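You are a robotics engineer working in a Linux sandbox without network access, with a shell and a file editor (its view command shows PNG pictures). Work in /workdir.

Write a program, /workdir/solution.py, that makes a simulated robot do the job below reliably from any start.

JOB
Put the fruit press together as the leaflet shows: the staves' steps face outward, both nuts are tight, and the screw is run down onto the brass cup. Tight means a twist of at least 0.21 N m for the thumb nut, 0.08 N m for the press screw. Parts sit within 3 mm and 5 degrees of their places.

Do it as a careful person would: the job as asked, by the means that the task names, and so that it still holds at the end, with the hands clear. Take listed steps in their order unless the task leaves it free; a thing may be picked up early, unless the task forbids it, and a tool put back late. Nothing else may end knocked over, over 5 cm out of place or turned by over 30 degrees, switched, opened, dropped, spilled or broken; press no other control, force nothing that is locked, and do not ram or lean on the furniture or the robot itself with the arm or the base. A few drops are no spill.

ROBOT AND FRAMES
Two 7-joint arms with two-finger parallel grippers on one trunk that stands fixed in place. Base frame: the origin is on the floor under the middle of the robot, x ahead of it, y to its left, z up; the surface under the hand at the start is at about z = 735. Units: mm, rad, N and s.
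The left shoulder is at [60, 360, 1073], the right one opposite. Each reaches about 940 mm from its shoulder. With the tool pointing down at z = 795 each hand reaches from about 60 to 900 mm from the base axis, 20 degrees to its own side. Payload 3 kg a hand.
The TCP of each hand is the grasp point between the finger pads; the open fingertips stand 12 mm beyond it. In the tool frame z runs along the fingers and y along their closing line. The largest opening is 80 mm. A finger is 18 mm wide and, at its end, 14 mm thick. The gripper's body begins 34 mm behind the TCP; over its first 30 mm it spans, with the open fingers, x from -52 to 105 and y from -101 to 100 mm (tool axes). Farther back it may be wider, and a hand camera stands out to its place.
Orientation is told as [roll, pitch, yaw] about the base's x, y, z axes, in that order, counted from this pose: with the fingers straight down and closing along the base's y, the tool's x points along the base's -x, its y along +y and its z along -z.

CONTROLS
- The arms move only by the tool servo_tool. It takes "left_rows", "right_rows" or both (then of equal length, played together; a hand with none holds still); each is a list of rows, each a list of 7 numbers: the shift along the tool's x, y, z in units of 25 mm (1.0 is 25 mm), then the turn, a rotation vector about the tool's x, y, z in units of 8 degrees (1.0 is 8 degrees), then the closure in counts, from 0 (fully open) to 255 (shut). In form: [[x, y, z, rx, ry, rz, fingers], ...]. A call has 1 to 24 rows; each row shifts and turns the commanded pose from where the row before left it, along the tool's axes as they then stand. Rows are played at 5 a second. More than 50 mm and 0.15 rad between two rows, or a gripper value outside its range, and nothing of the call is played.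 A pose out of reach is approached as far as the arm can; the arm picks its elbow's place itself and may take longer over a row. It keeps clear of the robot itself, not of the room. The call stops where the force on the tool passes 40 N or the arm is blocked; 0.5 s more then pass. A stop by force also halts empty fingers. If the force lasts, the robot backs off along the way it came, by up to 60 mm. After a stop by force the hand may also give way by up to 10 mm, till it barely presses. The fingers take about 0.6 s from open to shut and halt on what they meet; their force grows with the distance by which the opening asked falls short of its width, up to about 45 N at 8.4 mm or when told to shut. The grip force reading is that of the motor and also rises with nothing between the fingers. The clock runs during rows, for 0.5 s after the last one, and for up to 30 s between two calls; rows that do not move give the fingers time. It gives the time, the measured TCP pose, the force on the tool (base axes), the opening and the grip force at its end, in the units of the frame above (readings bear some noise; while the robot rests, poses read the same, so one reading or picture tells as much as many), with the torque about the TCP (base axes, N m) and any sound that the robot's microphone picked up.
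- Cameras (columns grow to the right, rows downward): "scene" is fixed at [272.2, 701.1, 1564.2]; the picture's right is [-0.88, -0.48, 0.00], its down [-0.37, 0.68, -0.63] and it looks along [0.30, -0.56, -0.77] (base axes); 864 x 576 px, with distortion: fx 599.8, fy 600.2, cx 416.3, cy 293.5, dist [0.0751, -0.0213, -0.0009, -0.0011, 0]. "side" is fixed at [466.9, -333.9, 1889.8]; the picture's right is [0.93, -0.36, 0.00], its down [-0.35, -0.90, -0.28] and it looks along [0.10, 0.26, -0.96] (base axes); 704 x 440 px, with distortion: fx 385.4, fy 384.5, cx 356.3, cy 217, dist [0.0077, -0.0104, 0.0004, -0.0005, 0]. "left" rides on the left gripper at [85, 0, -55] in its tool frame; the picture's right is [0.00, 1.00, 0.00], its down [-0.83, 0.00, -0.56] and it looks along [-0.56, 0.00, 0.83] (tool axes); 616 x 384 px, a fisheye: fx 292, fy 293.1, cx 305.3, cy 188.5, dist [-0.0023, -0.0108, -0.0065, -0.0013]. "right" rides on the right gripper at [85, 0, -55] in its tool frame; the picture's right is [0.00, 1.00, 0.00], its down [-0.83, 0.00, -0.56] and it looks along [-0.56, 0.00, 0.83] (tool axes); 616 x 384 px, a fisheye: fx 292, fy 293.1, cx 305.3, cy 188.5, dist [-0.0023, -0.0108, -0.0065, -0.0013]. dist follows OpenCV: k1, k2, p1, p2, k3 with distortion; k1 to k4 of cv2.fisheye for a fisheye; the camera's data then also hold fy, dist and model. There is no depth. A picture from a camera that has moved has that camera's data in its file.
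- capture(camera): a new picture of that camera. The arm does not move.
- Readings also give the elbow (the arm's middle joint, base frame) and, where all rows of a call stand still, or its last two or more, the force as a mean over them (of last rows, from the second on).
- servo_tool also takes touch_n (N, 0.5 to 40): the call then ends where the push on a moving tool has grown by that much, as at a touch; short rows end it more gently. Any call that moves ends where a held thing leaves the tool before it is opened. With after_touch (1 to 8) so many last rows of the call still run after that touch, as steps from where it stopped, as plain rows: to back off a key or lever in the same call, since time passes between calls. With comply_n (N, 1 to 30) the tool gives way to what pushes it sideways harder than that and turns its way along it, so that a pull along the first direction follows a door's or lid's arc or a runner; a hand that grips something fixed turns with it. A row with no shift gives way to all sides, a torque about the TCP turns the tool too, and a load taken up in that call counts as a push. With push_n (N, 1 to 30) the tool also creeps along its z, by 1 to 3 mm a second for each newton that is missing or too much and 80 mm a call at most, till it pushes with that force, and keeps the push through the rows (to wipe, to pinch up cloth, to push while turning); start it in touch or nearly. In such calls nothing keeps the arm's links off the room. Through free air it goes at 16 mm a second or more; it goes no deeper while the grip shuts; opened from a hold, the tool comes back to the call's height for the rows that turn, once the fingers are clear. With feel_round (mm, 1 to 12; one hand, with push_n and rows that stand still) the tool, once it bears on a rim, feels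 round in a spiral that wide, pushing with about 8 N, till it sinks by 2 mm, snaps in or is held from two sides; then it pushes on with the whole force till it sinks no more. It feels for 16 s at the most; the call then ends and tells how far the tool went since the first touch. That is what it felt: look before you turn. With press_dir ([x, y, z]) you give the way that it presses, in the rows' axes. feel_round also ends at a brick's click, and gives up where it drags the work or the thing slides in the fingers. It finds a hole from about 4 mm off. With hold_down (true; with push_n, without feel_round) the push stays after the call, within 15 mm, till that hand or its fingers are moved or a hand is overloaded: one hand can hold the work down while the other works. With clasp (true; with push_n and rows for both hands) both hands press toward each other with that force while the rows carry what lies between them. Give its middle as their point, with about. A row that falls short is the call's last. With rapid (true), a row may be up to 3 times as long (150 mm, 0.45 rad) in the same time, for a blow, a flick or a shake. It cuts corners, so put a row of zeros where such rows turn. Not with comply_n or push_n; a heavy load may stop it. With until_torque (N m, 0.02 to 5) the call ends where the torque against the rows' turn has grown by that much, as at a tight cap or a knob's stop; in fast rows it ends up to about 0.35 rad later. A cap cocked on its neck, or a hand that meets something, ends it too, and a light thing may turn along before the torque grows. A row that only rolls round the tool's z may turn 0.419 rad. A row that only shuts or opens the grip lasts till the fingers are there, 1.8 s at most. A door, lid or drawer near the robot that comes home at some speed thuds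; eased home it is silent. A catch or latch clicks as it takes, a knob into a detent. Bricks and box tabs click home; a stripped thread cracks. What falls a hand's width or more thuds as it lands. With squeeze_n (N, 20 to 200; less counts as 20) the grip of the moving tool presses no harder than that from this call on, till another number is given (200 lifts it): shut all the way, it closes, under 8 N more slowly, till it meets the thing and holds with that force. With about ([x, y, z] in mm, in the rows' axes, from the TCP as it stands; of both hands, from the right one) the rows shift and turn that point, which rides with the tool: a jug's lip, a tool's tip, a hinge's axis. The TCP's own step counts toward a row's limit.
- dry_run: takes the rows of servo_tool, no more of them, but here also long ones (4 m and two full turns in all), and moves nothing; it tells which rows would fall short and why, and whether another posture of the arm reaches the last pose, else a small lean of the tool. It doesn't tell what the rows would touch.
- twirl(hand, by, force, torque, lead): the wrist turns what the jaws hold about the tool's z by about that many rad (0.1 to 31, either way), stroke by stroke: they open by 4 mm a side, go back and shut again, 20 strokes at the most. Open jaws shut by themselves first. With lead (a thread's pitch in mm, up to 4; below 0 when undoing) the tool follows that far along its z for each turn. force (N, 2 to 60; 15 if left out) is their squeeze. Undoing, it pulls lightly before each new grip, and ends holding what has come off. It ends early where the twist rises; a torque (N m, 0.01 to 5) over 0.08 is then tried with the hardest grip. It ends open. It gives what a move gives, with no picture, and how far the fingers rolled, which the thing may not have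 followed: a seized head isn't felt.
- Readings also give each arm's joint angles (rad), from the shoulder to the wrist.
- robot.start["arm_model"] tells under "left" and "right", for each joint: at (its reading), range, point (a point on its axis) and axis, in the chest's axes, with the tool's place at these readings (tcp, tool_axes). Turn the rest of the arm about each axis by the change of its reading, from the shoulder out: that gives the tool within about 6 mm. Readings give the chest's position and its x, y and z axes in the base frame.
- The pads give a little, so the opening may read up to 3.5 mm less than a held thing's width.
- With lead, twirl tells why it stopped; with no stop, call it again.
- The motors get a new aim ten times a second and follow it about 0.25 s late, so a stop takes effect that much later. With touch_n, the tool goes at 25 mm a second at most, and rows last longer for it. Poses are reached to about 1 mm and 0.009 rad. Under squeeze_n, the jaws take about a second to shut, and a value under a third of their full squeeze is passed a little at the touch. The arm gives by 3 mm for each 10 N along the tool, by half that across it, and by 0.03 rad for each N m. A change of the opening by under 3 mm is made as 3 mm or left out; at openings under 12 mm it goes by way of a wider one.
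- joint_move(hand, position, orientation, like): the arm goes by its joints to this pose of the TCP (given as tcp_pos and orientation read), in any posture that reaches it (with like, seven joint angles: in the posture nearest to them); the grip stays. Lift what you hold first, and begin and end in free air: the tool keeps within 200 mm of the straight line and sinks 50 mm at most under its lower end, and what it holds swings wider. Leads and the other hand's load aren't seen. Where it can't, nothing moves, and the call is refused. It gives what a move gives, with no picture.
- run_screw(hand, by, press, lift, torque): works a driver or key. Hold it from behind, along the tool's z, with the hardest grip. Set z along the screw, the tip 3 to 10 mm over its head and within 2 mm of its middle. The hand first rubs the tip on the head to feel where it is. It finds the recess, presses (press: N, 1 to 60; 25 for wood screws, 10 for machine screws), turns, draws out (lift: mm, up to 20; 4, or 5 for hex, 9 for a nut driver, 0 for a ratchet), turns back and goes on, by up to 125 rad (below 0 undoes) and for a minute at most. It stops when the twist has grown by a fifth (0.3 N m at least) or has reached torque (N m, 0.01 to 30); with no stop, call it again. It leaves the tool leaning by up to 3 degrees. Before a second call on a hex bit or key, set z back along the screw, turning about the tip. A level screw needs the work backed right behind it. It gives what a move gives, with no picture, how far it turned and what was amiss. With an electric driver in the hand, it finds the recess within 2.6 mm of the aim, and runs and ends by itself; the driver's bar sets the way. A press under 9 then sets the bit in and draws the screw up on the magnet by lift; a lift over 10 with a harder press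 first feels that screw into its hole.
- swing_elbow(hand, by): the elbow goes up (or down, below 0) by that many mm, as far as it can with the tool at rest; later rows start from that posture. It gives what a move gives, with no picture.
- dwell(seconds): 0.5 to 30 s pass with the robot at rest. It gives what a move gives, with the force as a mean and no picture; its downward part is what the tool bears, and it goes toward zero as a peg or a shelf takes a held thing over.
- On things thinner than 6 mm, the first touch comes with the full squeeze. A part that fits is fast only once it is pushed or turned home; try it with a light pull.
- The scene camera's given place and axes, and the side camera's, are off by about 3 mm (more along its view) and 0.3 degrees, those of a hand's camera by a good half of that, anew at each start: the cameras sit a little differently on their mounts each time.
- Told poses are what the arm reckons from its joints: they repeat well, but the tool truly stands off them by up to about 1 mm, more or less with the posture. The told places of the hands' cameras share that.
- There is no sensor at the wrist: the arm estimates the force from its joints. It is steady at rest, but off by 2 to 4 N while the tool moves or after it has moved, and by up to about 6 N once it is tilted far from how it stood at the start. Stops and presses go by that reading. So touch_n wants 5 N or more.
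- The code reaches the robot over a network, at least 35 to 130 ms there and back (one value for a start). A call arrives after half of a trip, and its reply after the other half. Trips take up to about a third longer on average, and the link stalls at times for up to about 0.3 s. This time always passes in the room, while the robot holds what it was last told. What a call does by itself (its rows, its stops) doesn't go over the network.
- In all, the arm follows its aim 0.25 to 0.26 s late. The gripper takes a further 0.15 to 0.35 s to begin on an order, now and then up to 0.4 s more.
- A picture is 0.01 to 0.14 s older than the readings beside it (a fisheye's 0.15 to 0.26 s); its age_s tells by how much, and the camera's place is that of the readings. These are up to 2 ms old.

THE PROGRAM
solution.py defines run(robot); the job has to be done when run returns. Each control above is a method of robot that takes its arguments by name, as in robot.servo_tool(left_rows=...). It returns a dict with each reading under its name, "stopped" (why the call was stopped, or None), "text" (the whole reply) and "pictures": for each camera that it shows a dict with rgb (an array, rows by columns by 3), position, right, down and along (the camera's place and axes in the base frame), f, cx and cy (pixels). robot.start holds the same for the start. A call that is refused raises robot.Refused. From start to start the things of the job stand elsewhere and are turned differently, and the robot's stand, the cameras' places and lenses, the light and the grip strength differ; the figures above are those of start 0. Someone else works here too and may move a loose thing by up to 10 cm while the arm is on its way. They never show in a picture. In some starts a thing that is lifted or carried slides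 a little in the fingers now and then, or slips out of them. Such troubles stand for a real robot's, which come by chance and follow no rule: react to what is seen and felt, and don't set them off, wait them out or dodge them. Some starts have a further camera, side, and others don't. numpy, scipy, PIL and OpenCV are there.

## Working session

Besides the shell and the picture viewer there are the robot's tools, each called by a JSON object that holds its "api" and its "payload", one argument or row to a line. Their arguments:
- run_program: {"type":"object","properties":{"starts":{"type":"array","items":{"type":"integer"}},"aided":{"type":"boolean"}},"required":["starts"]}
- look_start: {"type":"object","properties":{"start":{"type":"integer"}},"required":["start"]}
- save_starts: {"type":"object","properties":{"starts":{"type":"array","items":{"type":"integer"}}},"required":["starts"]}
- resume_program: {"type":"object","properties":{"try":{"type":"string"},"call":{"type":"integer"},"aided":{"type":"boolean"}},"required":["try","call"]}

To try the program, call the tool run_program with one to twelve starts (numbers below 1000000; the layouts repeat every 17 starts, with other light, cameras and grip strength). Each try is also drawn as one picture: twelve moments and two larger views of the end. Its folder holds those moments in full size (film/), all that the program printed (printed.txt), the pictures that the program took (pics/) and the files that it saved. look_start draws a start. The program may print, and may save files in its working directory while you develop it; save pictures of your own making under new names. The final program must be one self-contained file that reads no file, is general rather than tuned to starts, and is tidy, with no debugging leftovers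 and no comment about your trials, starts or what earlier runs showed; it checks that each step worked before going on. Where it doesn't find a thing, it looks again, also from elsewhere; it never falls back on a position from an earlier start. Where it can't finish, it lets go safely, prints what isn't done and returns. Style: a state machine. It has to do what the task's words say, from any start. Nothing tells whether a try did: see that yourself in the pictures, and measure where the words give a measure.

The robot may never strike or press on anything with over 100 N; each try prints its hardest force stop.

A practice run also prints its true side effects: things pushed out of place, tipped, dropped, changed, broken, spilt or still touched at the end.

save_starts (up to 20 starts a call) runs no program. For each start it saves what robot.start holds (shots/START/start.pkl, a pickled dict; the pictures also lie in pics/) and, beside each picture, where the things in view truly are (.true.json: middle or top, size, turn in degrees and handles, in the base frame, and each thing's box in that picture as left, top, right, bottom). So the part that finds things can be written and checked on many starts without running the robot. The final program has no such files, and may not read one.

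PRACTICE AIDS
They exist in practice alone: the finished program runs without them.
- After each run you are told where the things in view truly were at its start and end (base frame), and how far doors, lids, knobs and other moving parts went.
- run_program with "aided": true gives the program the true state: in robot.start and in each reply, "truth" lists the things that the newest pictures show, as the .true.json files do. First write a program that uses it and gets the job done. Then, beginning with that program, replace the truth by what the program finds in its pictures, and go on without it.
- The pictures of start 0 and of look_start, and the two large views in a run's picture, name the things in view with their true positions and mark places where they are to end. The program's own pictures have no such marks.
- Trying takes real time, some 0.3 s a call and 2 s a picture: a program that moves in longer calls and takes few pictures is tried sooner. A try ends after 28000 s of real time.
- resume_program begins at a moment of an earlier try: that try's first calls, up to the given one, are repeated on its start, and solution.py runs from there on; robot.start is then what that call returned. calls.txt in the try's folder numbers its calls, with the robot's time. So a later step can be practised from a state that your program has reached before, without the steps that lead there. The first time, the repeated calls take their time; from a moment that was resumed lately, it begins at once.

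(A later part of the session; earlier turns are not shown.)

{"api": "run_program", "payload": {
  "starts": [17,18,19,20,21,22,23,24,25],
  "aided": true
}}

```text
start 17: the program ran to its end; ended at 65 s after 37 calls; force stops 0; side effects: none; picture: runs/013_start17/film.png
truly, at the start (base frame, mm): press base middle [581.0, -112.0, 837.0], turned 177.0 degrees; stave middle [487.0, 129.0, 793.0], turned -93.0 degrees; stave middle [485.0, 77.0, 793.0], turned -93.0 degrees; stave middle [529.0, 127.0, 793.0], turned -93.0 degrees; stave middle [527.0, 75.0, 793.0], turned -93.0 degrees; stave middle [571.0, 125.0, 793.0], turned -93.0 degrees; stave middle [569.0, 73.0, 793.0], turned -93.0 degrees; stave middle [613.0, 123.0, 793.0], turned -93.0 degrees; stave middle [610.0, 71.0, 793.0], turned -93.0 degrees; stave middle [655.0, 121.0, 793.0], turned -93.0 degrees; stave middle [652.0, 69.0, 793.0], turned -93.0 degrees; wide hoop middle [578.0, 394.0, 743.0], turned 106.0 degrees; narrow hoop middle [853.0, 284.0, 743.0], turned 122.0 degrees; pressing plate middle [505.0, -325.0, 771.0], turned -95.0 degrees; thrust cup middle [610.0, -289.0, 743.0], turned -116.0 degrees; press beam middle [754.0, -402.0, 748.0], turned -72.0 degrees
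truly, at the end (base frame, mm): press base middle [581.0, -112.0, 837.0], turned 177.0 degrees; stave middle [487.0, 129.0, 793.0], turned -93.0 degrees; stave middle [485.0, 77.0, 793.0], turned -93.0 degrees; stave middle [529.0, 127.0, 793.0], turned -93.0 degrees; stave middle [527.0, 75.0, 793.0], turned -93.0 degrees; stave middle [571.0, 125.0, 793.0], turned -93.0 degrees; stave middle [569.0, 73.0, 793.0], turned -93.0 degrees; stave middle [613.0, 123.0, 793.0], turned -93.0 degrees; stave middle [610.0, 71.0, 793.0], turned -93.0 degrees; stave middle [655.0, 121.0, 793.0], turned -93.0 degrees; stave middle [652.0, 69.0, 793.0], turned -93.0 degrees; wide hoop middle [578.0, 394.0, 743.0], turned 106.0 degrees; narrow hoop middle [853.0, 284.0, 743.0], turned 122.0 degrees; pressing plate middle [505.0, -325.0, 771.0], turned -95.0 degrees; thrust cup middle [610.0, -289.0, 743.0], turned -116.0 degrees; press beam middle [754.0, -402.0, 748.0], turned -72.0 degrees
l  t 17.1 at [513.7 -61.1 987.2] err [-0.7  0.2 -0.8] [-0.2  0.2 -0.1] F [0.1, 0.6, 0.7] T [-0.04, 0.11, -0.06] w 80.1 0.2
l  t 19.1 at [426.3  20.8 987.7] err [-0.1  0.5 -0.3] [ 0.1  0.2 -0.1] F [-0.6, 0.1, 2.0] T [0.05, 0.06, -0.05] w 80.1 0.0
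l  t 22.4 at [464.  -93.3 987.9] err [ 0.3 -0.1 -0.1] [ 0.2 -0.1 -0.1] F [0.6, 0.8, 1.1] T [-0.14, 0.25, 0.02] w 49.0 0.0
l  t 27.7 at [542.2  -8.9 988.5] err [-0.3 -0.7  0.5] [ 0.1 -0.4  0.1] F [0.1, -0.2, 0.4] T [-0.01, 0.05, -0.15] w 30.1 0.1
l  t 31.2 at [ 557.8 -101.6  987.7] err [-0.7  0.5 -0.3] [ 0.1 -0.1 -0. ] F [-0.8, -1.8, 1.6] T [0.02, 0.06, -0.06] w 17.1 0.0
r  t 40.8 at [ 497.9 -159.6  988.1] err [-0.7  0.3  0.1] [ 0.1  0.  -0. ] F [-2.3, -0.8, 0.1] T [0.17, 0.03, 0.13] w 80.1 0.1
r  t 42.7 at [ 390.  -209.7  987.1] err [ 0.6 -0.  -0.9] [-0.2 -0.1 -0.1] F [-0.2, -0.8, 0.2] T [0.29, 0.13, 0.2] w 80.1 0.1
r  t 46.0 at [ 508.2 -219.   988.2] err [-0.3  0.   0.2] [ 0.2 -0.1 -0.1] F [-0.8, -0.2, 1.0] T [0.01, 0.05, 0.12] w 49.0 0.0
r  t 51.3 at [ 460.4 -114.1  988.4] err [ 0.  -0.5  0.4] [-0.1  0.2  0.1] F [-0.1, -0.9, 0.2] T [0.17, 0.15, 0.12] w 30.1 0.1
r  t 59.2 at [ 553.3 -134.6  988.3] err [0.1 0.3 0.3] [ 0.   0.2 -0. ] F [-1.7, -0.5, 1.0] T [0.03, 0.03, 0.2] w 17.1 0.1

start 18: the program ran to its end; ended at 63 s after 37 calls; force stops 0; side effects: none; picture: runs/013_start18/film.png
truly, at the start (base frame, mm): press base middle [623.0, -189.0, 837.0], turned -91.0 degrees; stave middle [506.0, 31.0, 793.0], turned -90.0 degrees; stave middle [506.0, -21.0, 793.0], turned -90.0 degrees; stave middle [548.0, 31.0, 793.0], turned -90.0 degrees; stave middle [548.0, -21.0, 793.0], turned -90.0 degrees; stave middle [590.0, 31.0, 793.0], turned -90.0 degrees; stave middle [590.0, -21.0, 793.0], turned -90.0 degrees; stave middle [632.0, 31.0, 793.0], turned -90.0 degrees; stave middle [632.0, -21.0, 793.0], turned -90.0 degrees; stave middle [674.0, 31.0, 793.0], turned -90.0 degrees; stave middle [674.0, -21.0, 793.0], turned -90.0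 degrees; wide hoop middle [495.0, 165.0, 743.0], turned -50.0 degrees; narrow hoop middle [719.0, 208.0, 743.0], turned 122.0 degrees; pressing plate middle [669.0, -406.0, 771.0], turned -153.0 degrees; thrust cup middle [442.0, -542.0, 743.0], turned 97.0 degrees; press beam middle [892.0, -484.0, 748.0], turned -16.0 degrees
truly, at the end (base frame, mm): press base middle [623.0, -189.0, 837.0], turned -91.0 degrees; stave middle [506.0, 31.0, 793.0], turned -90.0 degrees; stave middle [506.0, -21.0, 793.0], turned -90.0 degrees; stave middle [548.0, 31.0, 793.0], turned -90.0 degrees; stave middle [548.0, -21.0, 793.0], turned -90.0 degrees; stave middle [590.0, 31.0, 793.0], turned -90.0 degrees; stave middle [590.0, -21.0, 793.0], turned -90.0 degrees; stave middle [632.0, 31.0, 793.0], turned -90.0 degrees; stave middle [632.0, -21.0, 793.0], turned -90.0 degrees; stave middle [674.0, 31.0, 793.0], turned -90.0 degrees; stave middle [674.0, -21.0, 793.0], turned -90.0 degrees; wide hoop middle [495.0, 165.0, 743.0], turned -50.0 degrees; narrow hoop middle [719.0, 208.0, 743.0], turned 122.0 degrees; pressing plate middle [669.0, -406.0, 771.0], turned -153.0 degrees; thrust cup middle [442.0, -542.0, 743.0], turned 97.0 degrees; press beam middle [892.0, -484.0, 748.0], turned -16.0 degrees
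l  t 16.8 at [ 568.4 -126.6  987.3] err [-0.1  0.3 -0.7] [-0.  -0.3 -0.1] F [0.3, 1.0, -1.0] T [-0.33, -0.03, -0.05] w 79.9 0.1
l  t 18.6 at [482.5 -44.2 987.9] err [ 0.7 -0.3 -0.1] [ 0.1  0.1 -0.1] F [-0.1, -0.5, 1.0] T [-0.05, -0.04, 0.03] w 79.9 0.1
l  t 21.8 at [ 517.1 -158.   987.8] err [-0.1  0.1 -0.2] [0. 0. 0.] F [0.6, 1.1, 0.1] T [-0.16, 0.09, -0.08] w 49.0 0.1
l  t 27.0 at [597.2 -74.4 987.9] err [-0.2 -0.1 -0.1] [-0.1 -0.1  0.3] F [0.4, -0.2, -0.1] T [-0.07, -0.02, 0.03] w 30.0 0.1
l  t 30.4 at [ 611.8 -168.9  987.9] err [-0.  -0.5 -0.1] [ 0.2 -0.   0.1] F [-1.3, 1.3, 0.3] T [-0.08, -0.08, -0.01] w 16.9 0.0
r  t 39.7 at [ 547.5 -216.3  987.7] err [ 0.3 -1.4 -0.3] [ 0.3  0.1 -0.3] F [0.9, -2.3, -1.2] T [0.16, 0.23, -0.24] w 79.9 0.0
r  t 41.5 at [ 432.  -249.6  988.2] err [-0.2 -0.5  0.2] [-0.2  0.2  0. ] F [2.7, -1.6, -1.3] T [0.13, 0.35, -0.01] w 79.9 0.1
r  t 44.7 at [ 548.4 -274.6  987.9] err [-0.5  0.3 -0.1] [ 0.   0.  -0.2] F [-0.1, 0.4, -4.1] T [-0.23, 0.11, -0.2] w 49.0 0.1
r  t 49.9 at [ 515.5 -164.2  988.5] err [-0.3 -0.4  0.5] [ 0.  -0.3  0.2] F [1.6, -0.1, -0.8] T [-0.02, 0.21, 0.02] w 30.0 0.0
r  t 57.6 at [ 605.  -197.6  987.2] err [ 0.3  0.1 -0.8] [-0.2 -0.   0. ] F [-1.0, -1.2, 0.0] T [-0.04, 0.15, -0.15] w 16.9 0.1

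start 19: the program ran to its end; ended at 63 s after 36 calls; force stops 0; side effects: none; picture: runs/013_start19/film.png
truly, at the start (base frame, mm): press base middle [664.0, -75.0, 837.0], turned -10.0 degrees; stave middle [502.0, 175.0, 793.0], turned -89.0 degrees; stave middle [503.0, 123.0, 793.0], turned -89.0 degrees; stave middle [544.0, 176.0, 793.0], turned -89.0 degrees; stave middle [545.0, 124.0, 793.0], turned -89.0 degrees; stave middle [586.0, 176.0, 793.0], turned -89.0 degrees; stave middle [587.0, 124.0, 793.0], turned -89.0 degrees; stave middle [628.0, 177.0, 793.0], turned -89.0 degrees; stave middle [629.0, 125.0, 793.0], turned -89.0 degrees; stave middle [670.0, 177.0, 793.0], turned -89.0 degrees; stave middle [671.0, 125.0, 793.0], turned -89.0 degrees; wide hoop middle [525.0, 331.0, 743.0], turned -39.0 degrees; narrow hoop middle [807.0, 207.0, 743.0], turned -64.0 degrees; pressing plate middle [461.0, -318.0, 771.0], turned -85.0 degrees; thrust cup middle [465.0, -179.0, 743.0], turned 159.0 degrees; press beam middle [698.0, -426.0, 748.0], turned -80.0 degrees
truly, at the end (base frame, mm): press base middle [664.0, -75.0, 837.0], turned -10.0 degrees; stave middle [502.0, 175.0, 793.0], turned -89.0 degrees; stave middle [503.0, 123.0, 793.0], turned -89.0 degrees; stave middle [544.0, 176.0, 793.0], turned -89.0 degrees; stave middle [545.0, 124.0, 793.0], turned -89.0 degrees; stave middle [586.0, 176.0, 793.0], turned -89.0 degrees; stave middle [587.0, 124.0, 793.0], turned -89.0 degrees; stave middle [628.0, 177.0, 793.0], turned -89.0 degrees; stave middle [629.0, 125.0, 793.0], turned -89.0 degrees; stave middle [670.0, 177.0, 793.0], turned -89.0 degrees; stave middle [671.0, 125.0, 793.0], turned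 -89.0 degrees; wide hoop middle [525.0, 331.0, 743.0], turned -39.0 degrees; narrow hoop middle [807.0, 207.0, 743.0], turned -64.0 degrees; pressing plate middle [461.0, -318.0, 771.0], turned -85.0 degrees; thrust cup middle [465.0, -179.0, 743.0], turned 159.0 degrees; press beam middle [698.0, -426.0, 748.0], turned -80.0 degrees
l  t 16.7 at [592.2 -13.1 988.3] err [ 0.1 -0.1  0.3] [ 0.  -0.2 -0. ] F [0.5, -0.3, -0.5] T [-0.03, 0.12, 0.01] w 80.0 0.0
l  t 18.6 at [494.   56.1 988.1] err [0.1 0.2 0.1] [-0.   0.4 -0.1] F [0.0, 0.1, -0.6] T [-0.13, 0.08, 0.03] w 80.0 0.1
l  t 21.9 at [545.6 -51.5 988.2] err [-0.5  0.   0.2] [-0.2 -0.1  0.1] F [1.4, -2.1, -0.7] T [0.2, 0.22, 0.11] w 49.0 0.0
l  t 27.1 at [612.6  43.2 987.8] err [-0.1 -0.2 -0.2] [0.  0.  0.1] F [2.0, -0.3, -1.1] T [0.01, 0.17, 0.04] w 29.9 0.1
l  t 30.6 at [641.8 -47.4 988.1] err [0.5 0.  0.1] [0.  0.1 0.1] F [0.7, -1.8, -1.0] T [0.12, 0.02, 0.2] w 17.0 0.0
r  t 39.9 at [ 584.6 -104.3  988. ] err [-0.3 -0.2  0. ] [ 0.2 -0.1  0.3] F [-1.1, -1.6, 0.0] T [0.09, -0.12, -0.11] w 80.0 0.1
r  t 41.7 at [ 477.  -157.3  988.8] err [-0.1 -0.6  0.8] [ 0.1 -0.2 -0.1] F [-1.5, -1.6, -0.8] T [0.04, -0.32, 0.13] w 80.0 0.1
r  t 45.0 at [ 595.8 -163.   988.3] err [-0.6 -0.   0.3] [-0.1  0.1 -0.1] F [-0.6, -1.7, -0.4] T [0.14, -0.02, -0.08] w 49.0 0.1
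r  t 50.3 at [546.  -58.7 988.4] err [0.4 0.1 0.4] [-0.1 -0.1 -0.1] F [0.2, -3.1, 0.4] T [0.15, 0.0, -0.06] w 29.9 0.1
r  t 58.1 at [639.2 -77.6 987.7] err [ 0.3  0.2 -0.3] [ 0.1  0.1 -0.2] F [-0.4, 0.5, 0.3] T [-0.06, -0.17, -0.01] w 17.0 0.1

start 20: the program ran to its end; ended at 64 s after 36 calls; force stops 0; side effects: none; picture: runs/013_start20/film.png
truly, at the start (base frame, mm): press base middle [717.0, -7.0, 837.0], turned -91.0 degrees; stave middle [547.0, 250.0, 793.0], turned -92.0 degrees; stave middle [546.0, 198.0, 793.0], turned -92.0 degrees; stave middle [589.0, 249.0, 793.0], turned -92.0 degrees; stave middle [588.0, 197.0, 793.0], turned -92.0 degrees; stave middle [631.0, 247.0, 793.0], turned -92.0 degrees; stave middle [630.0, 195.0, 793.0], turned -92.0 degrees; stave middle [673.0, 246.0, 793.0], turned -92.0 degrees; stave middle [672.0, 194.0, 793.0], turned -92.0 degrees; stave middle [715.0, 245.0, 793.0], turned -92.0 degrees; stave middle [714.0, 193.0, 793.0], turned -92.0 degrees; wide hoop middle [545.0, 419.0, 743.0], turned 89.0 degrees; narrow hoop middle [783.0, 434.0, 743.0], turned -59.0 degrees; pressing plate middle [508.0, -96.0, 771.0], turned 28.0 degrees; thrust cup middle [541.0, -228.0, 743.0], turned 119.0 degrees; press beam middle [682.0, -387.0, 748.0], turned -64.0 degrees
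truly, at the end (base frame, mm): press base middle [717.0, -7.0, 837.0], turned -91.0 degrees; stave middle [547.0, 250.0, 793.0], turned -92.0 degrees; stave middle [546.0, 198.0, 793.0], turned -92.0 degrees; stave middle [589.0, 249.0, 793.0], turned -92.0 degrees; stave middle [588.0, 197.0, 793.0], turned -92.0 degrees; stave middle [631.0, 247.0, 793.0], turned -92.0 degrees; stave middle [630.0, 195.0, 793.0], turned -92.0 degrees; stave middle [673.0, 246.0, 793.0], turned -92.0 degrees; stave middle [672.0, 194.0, 793.0], turned -92.0 degrees; stave middle [715.0, 245.0, 793.0], turned -92.0 degrees; stave middle [714.0, 193.0, 793.0], turned -92.0 degrees; wide hoop middle [545.0, 419.0, 743.0], turned 89.0 degrees; narrow hoop middle [783.0, 434.0, 743.0], turned -59.0 degrees; pressing plate middle [508.0, -96.0, 771.0], turned 28.0 degrees; thrust cup middle [541.0, -228.0, 743.0], turned 119.0 degrees; press beam middle [682.0, -387.0, 748.0], turned -64.0 degrees
l  t 16.8 at [648.5  36.  988.5] err [-0.1 -0.2  0.5] [-0.2 -0.  -0.1] F [-0.7, 1.3, 0.3] T [-0.23, -0.07, -0.07] w 80.0 0.0
l  t 18.7 at [543.4  94.2 988.9] err [-0.1  0.2  0.9] [ 0.2  0.1 -0.1] F [1.4, 1.1, 1.1] T [-0.28, 0.11, -0.16] w 80.0 0.1
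l  t 22.0 at [606.7  -7.3 987.6] err [-0.4 -0.2 -0.4] [ 0.1 -0.3 -0.1] F [0.1, 1.2, 0.6] T [-0.3, 0.16, 0.0] w 49.0 0.0
l  t 27.3 at [663.4  94.1 988. ] err [ 0.4 -0.4  0. ] [0.2 0.3 0.1] F [0.4, 0.1, 1.3] T [-0.14, -0.03, -0.04] w 30.0 0.0
l  t 30.8 at [700.9   7.5 987.7] err [-0.3  0.2 -0.3] [-0.1  0.3  0. ] F [1.9, 0.8, -0.1] T [-0.34, 0.13, 0.05] w 17.1 0.1
r  t 40.3 at [647.5 -49.5 988.4] err [-0.4 -0.3  0.4] [-0.2  0.1 -0.2] F [-0.5, 0.4, -1.4] T [0.05, -0.19, -0.12] w 80.0 0.1
r  t 42.2 at [ 542.2 -106.3  988.3] err [ 0.4 -1.   0.3] [ 0.1 -0.  -0. ] F [-1.9, 1.4, -0.3] T [-0.02, -0.24, -0.16] w 80.0 0.1
r  t 45.5 at [ 660.9 -107.1  988.4] err [-0.4  0.6  0.4] [ 0.   0.  -0.1] F [-2.0, 2.0, -2.5] T [-0.19, -0.3, -0.05] w 49.0 0.0
r  t 51.0 at [606.9  -5.3 988.5] err [-0.2 -0.   0.5] [ 0.1 -0.2  0.2] F [-2.3, -0.7, -0.1] T [0.09, -0.3, -0.04] w 30.0 0.1
r  t 58.9 at [700.4 -21.2 987.9] err [-0.6  0.  -0.1] [0.  0.1 0. ] F [-1.6, 1.8, -1.3] T [-0.31, -0.18, -0.21] w 17.1 0.1

start 21: the program ran to its end; ended at 62 s after 36 calls; force stops 0; side effects: none; picture: runs/013_start21/film.png
truly, at the start (base frame, mm): press base middle [622.0, 3.0, 837.0], turned -85.0 degrees; stave middle [556.0, 231.0, 793.0], turned -90.0 degrees; stave middle [556.0, 179.0, 793.0], turned -90.0 degrees; stave middle [598.0, 231.0, 793.0], turned -90.0 degrees; stave middle [598.0, 179.0, 793.0], turned -90.0 degrees; stave middle [640.0, 231.0, 793.0], turned -90.0 degrees; stave middle [640.0, 179.0, 793.0], turned -90.0 degrees; stave middle [682.0, 231.0, 793.0], turned -90.0 degrees; stave middle [682.0, 179.0, 793.0], turned -90.0 degrees; stave middle [724.0, 231.0, 793.0], turned -90.0 degrees; stave middle [724.0, 179.0, 793.0], turned -90.0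 degrees; wide hoop middle [591.0, 378.0, 743.0], turned -24.0 degrees; narrow hoop middle [840.0, 366.0, 743.0], turned -2.0 degrees; pressing plate middle [485.0, -214.0, 771.0], turned -146.0 degrees; thrust cup middle [818.0, -89.0, 743.0], turned -96.0 degrees; press beam middle [780.0, -256.0, 748.0], turned -91.0 degrees
truly, at the end (base frame, mm): press base middle [622.0, 3.0, 837.0], turned -85.0 degrees; stave middle [556.0, 231.0, 793.0], turned -90.0 degrees; stave middle [556.0, 179.0, 793.0], turned -90.0 degrees; stave middle [598.0, 231.0, 793.0], turned -90.0 degrees; stave middle [598.0, 179.0, 793.0], turned -90.0 degrees; stave middle [640.0, 231.0, 793.0], turned -90.0 degrees; stave middle [640.0, 179.0, 793.0], turned -90.0 degrees; stave middle [682.0, 231.0, 793.0], turned -90.0 degrees; stave middle [682.0, 179.0, 793.0], turned -90.0 degrees; stave middle [724.0, 231.0, 793.0], turned -90.0 degrees; stave middle [724.0, 179.0, 793.0], turned -90.0 degrees; wide hoop middle [591.0, 378.0, 743.0], turned -24.0 degrees; narrow hoop middle [840.0, 366.0, 743.0], turned -2.0 degrees; pressing plate middle [485.0, -214.0, 771.0], turned -146.0 degrees; thrust cup middle [818.0, -89.0, 743.0], turned -96.0 degrees; press beam middle [780.0, -256.0, 748.0], turned -91.0 degrees
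l  t 15.4 at [555.7  51.9 988.1] err [-0.3  0.4  0.1] [0.1 0.1 0.2] F [0.9, 0.6, -1.1] T [-0.11, 0.22, 0.02] w 80.1 0.0
l  t 17.2 at [454.8 115.3 988.5] err [0.7 0.5 0.5] [ 0.   0.  -0.2] F [0.4, 0.6, 0.4] T [0.04, 0.12, 0.19] w 80.1 0.1
l  t 20.4 at [512.7  10.7 987.6] err [ 0.5  0.3 -0.4] [ 0.2 -0.  -0. ] F [-0.1, 0.7, -0.9] T [0.03, 0.06, -0.09] w 48.9 0.1
l  t 25.6 at [573.4 108.3 988.1] err [-0.1 -0.6  0.1] [-0.1  0.   0.2] F [-0.3, -1.2, -0.8] T [0.15, 0.01, 0.18] w 29.9 0.1
l  t 29.0 at [606.9  19.4 987.7] err [-0.1 -0.4 -0.3] [-0. -0. -0.] F [0.1, -0.2, -1.3] T [-0.09, 0.0, 0.21] w 16.9 0.0
r  t 38.1 at [556.1 -44.1 988.3] err [-0.4  0.3  0.3] [-0.3 -0.  -0.1] F [-0.3, 0.8, 0.9] T [-0.12, 0.03, -0.26] w 80.1 0.1
r  t 39.9 at [ 455.3 -109.6  988.2] err [ 0.1 -0.9  0.2] [-0.2  0.   0.1] F [0.6, 0.8, 0.8] T [-0.16, 0.24, -0.15] w 80.1 0.0
r  t 43.1 at [ 574.5 -101.6  988.1] err [0.  0.  0.1] [ 0.4  0.1 -0.2] F [0.2, 0.2, -0.3] T [0.05, 0.08, -0.01] w 48.9 0.1
r  t 48.4 at [512.7  -3.7 988.1] err [0.4 0.1 0.1] [-0.1 -0.1  0. ] F [0.9, 0.0, 1.0] T [-0.06, 0.12, 0.05] w 29.9 0.0
r  t 56.1 at [607.2 -11.8 988.3] err [0.1 0.4 0.3] [ 0.2  0.1 -0. ] F [-0.5, 1.2, 0.9] T [-0.09, 0.09, -0.2] w 16.9 0.0

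start 22: the program ran to its end; ended at 63 s after 37 calls; force stops 0; side effects: none; picture: runs/013_start22/film.png
truly, at the start (base frame, mm): press base middle [590.0, -163.0, 837.0], turned -83.0 degrees; stave middle [485.0, 73.0, 793.0], turned -92.0 degrees; stave middle [483.0, 21.0, 793.0], turned -92.0 degrees; stave middle [527.0, 71.0, 793.0], turned -92.0 degrees; stave middle [525.0, 19.0, 793.0], turned -92.0 degrees; stave middle [569.0, 69.0, 793.0], turned -92.0 degrees; stave middle [567.0, 17.0, 793.0], turned -92.0 degrees; stave middle [611.0, 67.0, 793.0], turned -92.0 degrees; stave middle [609.0, 15.0, 793.0], turned -92.0 degrees; stave middle [653.0, 66.0, 793.0], turned -92.0 degrees; stave middle [651.0, 14.0, 793.0], turned -92.0 degrees; wide hoop middle [436.0, 257.0, 743.0], turned -98.0 degrees; narrow hoop middle [622.0, 246.0, 743.0], turned -77.0 degrees; pressing plate middle [367.0, -371.0, 771.0], turned 178.0 degrees; thrust cup middle [494.0, -506.0, 743.0], turned 21.0 degrees; press beam middle [711.0, -484.0, 748.0], turned 87.0 degrees
truly, at the end (base frame, mm): press base middle [590.0, -163.0, 837.0], turned -83.0 degrees; stave middle [485.0, 73.0, 793.0], turned -92.0 degrees; stave middle [483.0, 21.0, 793.0], turned -92.0 degrees; stave middle [527.0, 71.0, 793.0], turned -92.0 degrees; stave middle [525.0, 19.0, 793.0], turned -92.0 degrees; stave middle [569.0, 69.0, 793.0], turned -92.0 degrees; stave middle [567.0, 17.0, 793.0], turned -92.0 degrees; stave middle [611.0, 67.0, 793.0], turned -92.0 degrees; stave middle [609.0, 15.0, 793.0], turned -92.0 degrees; stave middle [653.0, 66.0, 793.0], turned -92.0 degrees; stave middle [651.0, 14.0, 793.0], turned -92.0 degrees; wide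 hoop middle [436.0, 257.0, 743.0], turned -98.0 degrees; narrow hoop middle [622.0, 246.0, 743.0], turned -77.0 degrees; pressing plate middle [367.0, -371.0, 771.0], turned 178.0 degrees; thrust cup middle [494.0, -506.0, 743.0], turned 21.0 degrees; press beam middle [711.0, -484.0, 748.0], turned 87.0 degrees
l  t 16.1 at [534.5 -98.6 987.8] err [-1.2  0.6 -0.2] [ 0.1  0.3 -0. ] F [-1.1, 2.5, -1.4] T [-0.37, -0.09, -0.01] w 80.1 0.1
l  t 17.9 at [449.3 -15.8 988. ] err [-0.   0.1  0. ] [ 0.  -0.3  0.1] F [-1.2, 0.6, 0.0] T [-0.08, -0.22, 0.17] w 80.1 0.1
l  t 21.1 at [ 483.7 -129.8  987.7] err [-0.5  0.3 -0.3] [ 0.1 -0.2 -0.1] F [-1.1, 0.9, -0.5] T [-0.03, -0.02, 0.05] w 49.0 0.2
l  t 26.4 at [565.3 -46.3 987.7] err [ 0.5  0.4 -0.3] [-0.2 -0.   0.1] F [-0.6, 0.0, -1.2] T [-0.06, 0.02, 0.01] w 29.9 0.0
l  t 29.8 at [ 578.  -140.5  987.7] err [-0.8  0.4 -0.3] [-0.1 -0.  -0. ] F [-1.5, 1.2, -1.7] T [-0.2, -0.33, 0.16] w 17.0 0.0
r  t 39.3 at [ 516.  -192.6  988. ] err [0.1 0.1 0. ] [-0.   0.1 -0.2] F [-1.5, -2.0, -2.1] T [0.22, -0.31, -0.1] w 80.1 0.0
r  t 41.1 at [ 403.2 -234.3  987.8] err [-0.1 -0.2 -0.2] [-0.   0.1 -0. ] F [-0.5, -0.6, 0.1] T [-0.04, -0.17, -0.09] w 80.1 0.1
r  t 44.3 at [ 521.6 -252.4  987.8] err [ 0.3  0.1 -0.2] [ 0.  0. -0.] F [-0.4, -0.9, -1.4] T [0.08, -0.16, 0.06] w 49.0 0.2
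r  t 49.5 at [ 481.7 -143.9  988.6] err [ 0.3 -0.2  0.6] [ 0.1 -0.2 -0. ] F [-2.7, -1.4, 0.0] T [0.02, -0.37, -0.17] w 29.9 0.1
r  t 57.3 at [ 572.4 -172.   987.7] err [ 0.1  0.1 -0.3] [0.1 0.  0. ] F [0.5, -1.9, -1.6] T [0.1, -0.18, -0.01] w 17.0 0.1

start 23: the program ran to its end; ended at 64 s after 37 calls; force stops 0; side effects: none; picture: runs/013_start23/film.png
truly, at the start (base frame, mm): press base middle [630.0, -98.0, 837.0], turned -92.0 degrees; stave middle [590.0, 175.0, 793.0], turned -97.0 degrees; stave middle [584.0, 123.0, 793.0], turned -97.0 degrees; stave middle [631.0, 170.0, 793.0], turned -97.0 degrees; stave middle [626.0, 118.0, 793.0], turned -97.0 degrees; stave middle [673.0, 165.0, 793.0], turned -97.0 degrees; stave middle [667.0, 114.0, 793.0], turned -97.0 degrees; stave middle [715.0, 160.0, 793.0], turned -97.0 degrees; stave middle [709.0, 109.0, 793.0], turned -97.0 degrees; stave middle [757.0, 156.0, 793.0], turned -97.0 degrees; stave middle [751.0, 104.0, 793.0], turned -97.0 degrees; wide hoop middle [495.0, 312.0, 743.0], turned 86.0 degrees; narrow hoop middle [714.0, 334.0, 743.0], turned 114.0 degrees; pressing plate middle [487.0, -341.0, 771.0], turned 180.0 degrees; thrust cup middle [853.0, -143.0, 743.0], turned -162.0 degrees; press beam middle [833.0, -444.0, 748.0], turned 89.0 degrees
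truly, at the end (base frame, mm): press base middle [630.0, -98.0, 837.0], turned -92.0 degrees; stave middle [590.0, 175.0, 793.0], turned -97.0 degrees; stave middle [584.0, 123.0, 793.0], turned -97.0 degrees; stave middle [631.0, 170.0, 793.0], turned -97.0 degrees; stave middle [626.0, 118.0, 793.0], turned -97.0 degrees; stave middle [673.0, 165.0, 793.0], turned -97.0 degrees; stave middle [667.0, 114.0, 793.0], turned -97.0 degrees; stave middle [715.0, 160.0, 793.0], turned -97.0 degrees; stave middle [709.0, 109.0, 793.0], turned -97.0 degrees; stave middle [757.0, 156.0, 793.0], turned -97.0 degrees; stave middle [751.0, 104.0, 793.0], turned -97.0 degrees; wide hoop middle [495.0, 312.0, 743.0], turned 86.0 degrees; narrow hoop middle [714.0, 334.0, 743.0], turned 114.0 degrees; pressing plate middle [487.0, -341.0, 771.0], turned 180.0 degrees; thrust cup middle [853.0, -143.0, 743.0], turned -162.0 degrees; press beam middle [833.0, -444.0, 748.0], turned 89.0 degrees
l  t 16.8 at [569.7 -42.5 987. ] err [-0.2  0.1 -1. ] [0.  0.  0.2] F [1.0, -2.6, -1.5] T [0.27, 0.09, 0.11] w 79.9 0.0
l  t 18.6 at [475.9  32.2 988.2] err [0.2 0.4 0.2] [-0.   0.2 -0.2] F [1.2, -2.6, 1.3] T [0.25, 0.1, 0.07] w 79.9 0.1
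l  t 21.9 at [521.7 -78.7 987.5] err [-0.1 -0.2 -0.5] [ 0.1 -0.4 -0.1] F [1.5, -2.7, -1.5] T [0.29, 0.12, 0.04] w 49.0 0.0
l  t 27.2 at [593.   12.9 987.8] err [-0.6  0.4 -0.2] [0.1 0.1 0.2] F [0.8, -2.4, -0.4] T [0.2, -0.01, 0.07] w 30.0 0.0
l  t 30.7 at [617.8 -79.9 987.3] err [ 0.9 -0.1 -0.7] [-0.1  0.2  0.1] F [-0.7, -0.4, -0.7] T [0.07, -0.19, 0.06] w 16.9 0.0
r  t 40.3 at [ 557.9 -136.1  987.8] err [-0.5 -0.8 -0.2] [-0.1 -0.2 -0.1] F [-1.2, 1.5, -1.5] T [-0.14, 0.06, -0.09] w 79.9 0.1
r  t 42.2 at [ 449.1 -184.9  988.4] err [ 0.1 -0.2  0.4] [-0.1  0.1  0.3] F [1.3, -0.6, -1.6] T [0.06, 0.24, -0.05] w 79.9 0.1
r  t 45.4 at [ 568.2 -194.6  988. ] err [ 0.1 -0.   0. ] [0.3 0.  0. ] F [-1.3, 0.8, 0.6] T [-0.03, 0.13, 0.04] w 49.0 0.0
r  t 50.7 at [520.1 -89.2 987.5] err [-0.4 -0.3 -0.5] [0. 0. 0.] F [-1.3, 0.4, -0.5] T [0.11, -0.03, -0.03] w 30.0 0.1
r  t 58.5 at [ 613.4 -110.8  988.2] err [ 0.3 -0.1  0.2] [-0.1 -0.1  0.1] F [0.1, 1.9, -0.4] T [-0.26, 0.27, -0.28] w 16.9 0.0

start 24: the program ran to its end; ended at 64 s after 37 calls; force stops 0; side effects: none; picture: runs/013_start24/film.png
truly, at the start (base frame, mm): press base middle [569.0, 60.0, 837.0], turned -88.0 degrees; stave middle [380.0, 321.0, 793.0], turned -105.0 degrees; stave middle [367.0, 270.0, 793.0], turned -105.0 degrees; stave middle [421.0, 310.0, 793.0], turned -105.0 degrees; stave middle [407.0, 259.0, 793.0], turned -105.0 degrees; stave middle [461.0, 299.0, 793.0], turned -105.0 degrees; stave middle [448.0, 249.0, 793.0], turned -105.0 degrees; stave middle [502.0, 288.0, 793.0], turned -105.0 degrees; stave middle [489.0, 238.0, 793.0], turned -105.0 degrees; stave middle [543.0, 277.0, 793.0], turned -105.0 degrees; stave middle [529.0, 227.0, 793.0], turned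 -105.0 degrees; wide hoop middle [431.0, 527.0, 743.0], turned -101.0 degrees; narrow hoop middle [719.0, 452.0, 743.0], turned -1.0 degrees; pressing plate middle [434.0, -147.0, 771.0], turned 159.0 degrees; thrust cup middle [581.0, -123.0, 743.0], turned -115.0 degrees; press beam middle [676.0, -212.0, 748.0], turned 81.0 degrees
truly, at the end (base frame, mm): press base middle [569.0, 60.0, 837.0], turned -88.0 degrees; stave middle [380.0, 321.0, 793.0], turned -105.0 degrees; stave middle [367.0, 270.0, 793.0], turned -105.0 degrees; stave middle [421.0, 310.0, 793.0], turned -105.0 degrees; stave middle [407.0, 259.0, 793.0], turned -105.0 degrees; stave middle [461.0, 299.0, 793.0], turned -105.0 degrees; stave middle [448.0, 249.0, 793.0], turned -105.0 degrees; stave middle [502.0, 288.0, 793.0], turned -105.0 degrees; stave middle [489.0, 238.0, 793.0], turned -105.0 degrees; stave middle [543.0, 277.0, 793.0], turned -105.0 degrees; stave middle [529.0, 227.0, 793.0], turned -105.0 degrees; wide hoop middle [431.0, 527.0, 743.0], turned -101.0 degrees; narrow hoop middle [719.0, 452.0, 743.0], turned -1.0 degrees; pressing plate middle [434.0, -147.0, 771.0], turned 159.0 degrees; thrust cup middle [581.0, -123.0, 743.0], turned -115.0 degrees; press beam middle [676.0, -212.0, 748.0], turned 81.0 degrees
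l  t 15.8 at [500.4 105.4 988.1] err [-1.1  0.1  0.1] [-0.1 -0.2 -0.1] F [-0.5, 0.4, 0.8] T [-0.02, -0.2, 0.1] w 80.0 0.0
l  t 17.7 at [397.7 166.1 987.8] err [ 0.1  0.8 -0.2] [ 0.1  0.4 -0.3] F [-1.3, -1.0, 0.3] T [0.09, -0.36, 0.05] w 80.0 0.1
l  t 21.0 at [459.1  62.7 988.4] err [-0.  -0.2  0.4] [ 0.1 -0.3 -0. ] F [0.6, 0.4, 1.4] T [-0.17, 0.0, -0.06] w 49.0 0.1
l  t 26.2 at [517.1 163.6 988.4] err [0.1 0.3 0.4] [-0.1  0.1 -0.2] F [-0.7, -1.5, -0.1] T [0.14, -0.2, -0.24] w 30.0 0.1
l  t 29.8 at [553.6  75.7 987.6] err [ 0.1  0.3 -0.4] [ 0.  -0.2  0.1] F [-0.5, 0.1, 0.3] T [-0.17, -0.08, -0.03] w 17.0 0.0
r  t 39.3 at [510.    3.4 988.6] err [ 0.5 -0.4  0.6] [0. 0. 0.] F [-1.5, -0.6, 1.1] T [0.08, -0.11, 0.05] w 80.0 0.0
r  t 41.2 at [416.1 -72.  988.1] err [-0.1 -0.3  0.1] [-0.2 -0.1 -0. ] F [-1.2, -1.9, 1.4] T [0.1, -0.27, 0.08] w 80.0 0.0
r  t 44.5 at [533.3 -51.1 988.7] err [-0.6 -0.   0.7] [ 0.3 -0.  -0.2] F [0.1, -1.4, 1.6] T [0.11, -0.16, 0.1] w 49.0 0.0
r  t 49.7 at [461.2  38.8 988.3] err [ 0.2 -0.2  0.3] [-0.3 -0.  -0.1] F [-1.3, -0.7, 0.8] T [0.03, -0.39, 0.12] w 30.0 0.1
r  t 57.6 at [555.7  41.1 988.1] err [-0.5 -0.4  0.1] [ 0.  -0.1 -0.1] F [-0.1, -0.4, 2.1] T [-0.01, -0.01, 0.18] w 17.0 0.0

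start 25: the program ran to its end; ended at 65 s after 37 calls; force stops 0; side effects: none; picture: runs/013_start25/film.png
truly, at the start (base frame, mm): press base middle [619.0, -151.0, 837.0], turned -91.0 degrees; stave middle [505.0, 77.0, 793.0], turned -92.0 degrees; stave middle [503.0, 25.0, 793.0], turned -92.0 degrees; stave middle [547.0, 75.0, 793.0], turned -92.0 degrees; stave middle [545.0, 23.0, 793.0], turned -92.0 degrees; stave middle [589.0, 74.0, 793.0], turned -92.0 degrees; stave middle [587.0, 22.0, 793.0], turned -92.0 degrees; stave middle [631.0, 73.0, 793.0], turned -92.0 degrees; stave middle [629.0, 21.0, 793.0], turned -92.0 degrees; stave middle [673.0, 71.0, 793.0], turned -92.0 degrees; stave middle [671.0, 19.0, 793.0], turned -92.0 degrees; wide hoop middle [530.0, 236.0, 743.0], turned -49.0 degrees; narrow hoop middle [715.0, 225.0, 743.0], turned -33.0 degrees; pressing plate middle [541.0, -355.0, 771.0], turned 96.0 degrees; thrust cup middle [500.0, -499.0, 743.0], turned 60.0 degrees; press beam middle [725.0, -439.0, 748.0], turned -94.0 degrees
truly, at the end (base frame, mm): press base middle [619.0, -151.0, 837.0], turned -91.0 degrees; stave middle [505.0, 77.0, 793.0], turned -92.0 degrees; stave middle [503.0, 25.0, 793.0], turned -92.0 degrees; stave middle [547.0, 75.0, 793.0], turned -92.0 degrees; stave middle [545.0, 23.0, 793.0], turned -92.0 degrees; stave middle [589.0, 74.0, 793.0], turned -92.0 degrees; stave middle [587.0, 22.0, 793.0], turned -92.0 degrees; stave middle [631.0, 73.0, 793.0], turned -92.0 degrees; stave middle [629.0, 21.0, 793.0], turned -92.0 degrees; stave middle [673.0, 71.0, 793.0], turned -92.0 degrees; stave middle [671.0, 19.0, 793.0], turned -92.0 degrees; wide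 hoop middle [530.0, 236.0, 743.0], turned -49.0 degrees; narrow hoop middle [715.0, 225.0, 743.0], turned -33.0 degrees; pressing plate middle [541.0, -355.0, 771.0], turned 96.0 degrees; thrust cup middle [500.0, -499.0, 743.0], turned 60.0 degrees; press beam middle [725.0, -439.0, 748.0], turned -94.0 degrees
l  t 17.5 at [561.8 -91.  988. ] err [-0.7  0.1  0. ] [0.  0.  0.1] F [0.9, 1.0, 0.0] T [-0.33, 0.06, 0.22] w 80.0 0.0
l  t 19.4 at [473.5 -10.7 988.1] err [0.3 0.2 0.1] [-0.1 -0.1  0. ] F [1.3, 1.0, 3.2] T [-0.12, 0.18, 0.04] w 80.0 0.0
l  t 22.8 at [ 511.9 -124.   987.7] err [-0.4 -0.2 -0.3] [ 0.1  0.  -0.2] F [0.6, 1.1, 0.4] T [-0.3, 0.13, 0.03] w 49.0 0.1
l  t 28.1 at [590.  -37.8 987.8] err [ 0.3 -0.2 -0.2] [0.2 0.1 0. ] F [0.1, -0.2, 0.4] T [0.0, -0.03, -0.02] w 30.1 0.0
l  t 31.6 at [ 606.7 -131.1  987.5] err [-0.5  0.  -0.5] [0.  0.2 0. ] F [-0.1, 3.0, 2.8] T [-0.15, -0.03, -0.16] w 17.0 0.1
r  t 41.4 at [ 545.4 -181.8  988. ] err [0.4 0.4 0. ] [ 0.  -0.1  0.1] F [-0.7, 1.6, -0.9] T [-0.21, -0.25, -0.05] w 80.0 0.1
r  t 43.3 at [ 432.2 -223.8  988.2] err [-0.1 -0.3  0.2] [ 0.2 -0.2  0. ] F [0.7, 3.2, 0.1] T [-0.25, -0.05, -0.27] w 80.0 0.0
r  t 46.6 at [ 549.9 -241.7  987.5] err [-0.5  0.2 -0.5] [ 0.   0.3 -0.3] F [-1.4, 1.0, 0.0] T [-0.13, -0.24, -0.11] w 49.0 0.0
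r  t 52.0 at [ 510.5 -133.2  987.9] err [ 0.  -0.1 -0.1] [-0.1 -0.1  0. ] F [-2.3, 1.5, 0.4] T [-0.01, -0.45, 0.0] w 30.1 0.0
r  t 59.9 at [ 601.9 -161.5  988.2] err [0.6 0.  0.2] [ 0.1  0.1 -0.1] F [0.9, 2.9, 0.4] T [-0.41, -0.11, -0.21] w 17.0 0.0
```

```bash
ls /workdir/runs /workdir/runs/013*
```

```text
/workdir/runs:
002_start0
003_start0
004_start0
005_start0
006_start0
007_start0
008_start0
009_start0
010_start0
011_start0
012_start0
013_start17
013_start18
013_start19
013_start20
013_start21
013_start22
013_start23
013_start24
013_start25

/workdir/runs/013_start17:
calls.txt
data.pkl
film
film.png
pics
printed.txt
solution.py

/workdir/runs/013_start18:
calls.txt
data.pkl
film
film.png
pics
printed.txt
solution.py

/workdir/runs/013_start19:
calls.txt
data.pkl
film
film.png
pics
printed.txt
solution.py

/workdir/runs/013_start20:
calls.txt
data.pkl
film
film.png
pics
printed.txt
solution.py

/workdir/runs/013_start21:
calls.txt
data.pkl
film
film.png
pics
printed.txt
solution.py

/workdir/runs/013_start22:
calls.txt
data.pkl
film
film.png
pics
printed.txt
solution.py

/workdir/runs/013_start23:
calls.txt
data.pkl
film
film.png
pics
printed.txt
solution.py

/workdir/runs/013_start24:
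calls.txt
data.pkl
film
film.png
pics
printed.txt
solution.py

/workdir/runs/013_start25:
calls.txt
data.pkl
film
film.png
pics
printed.txt
solution.py
```

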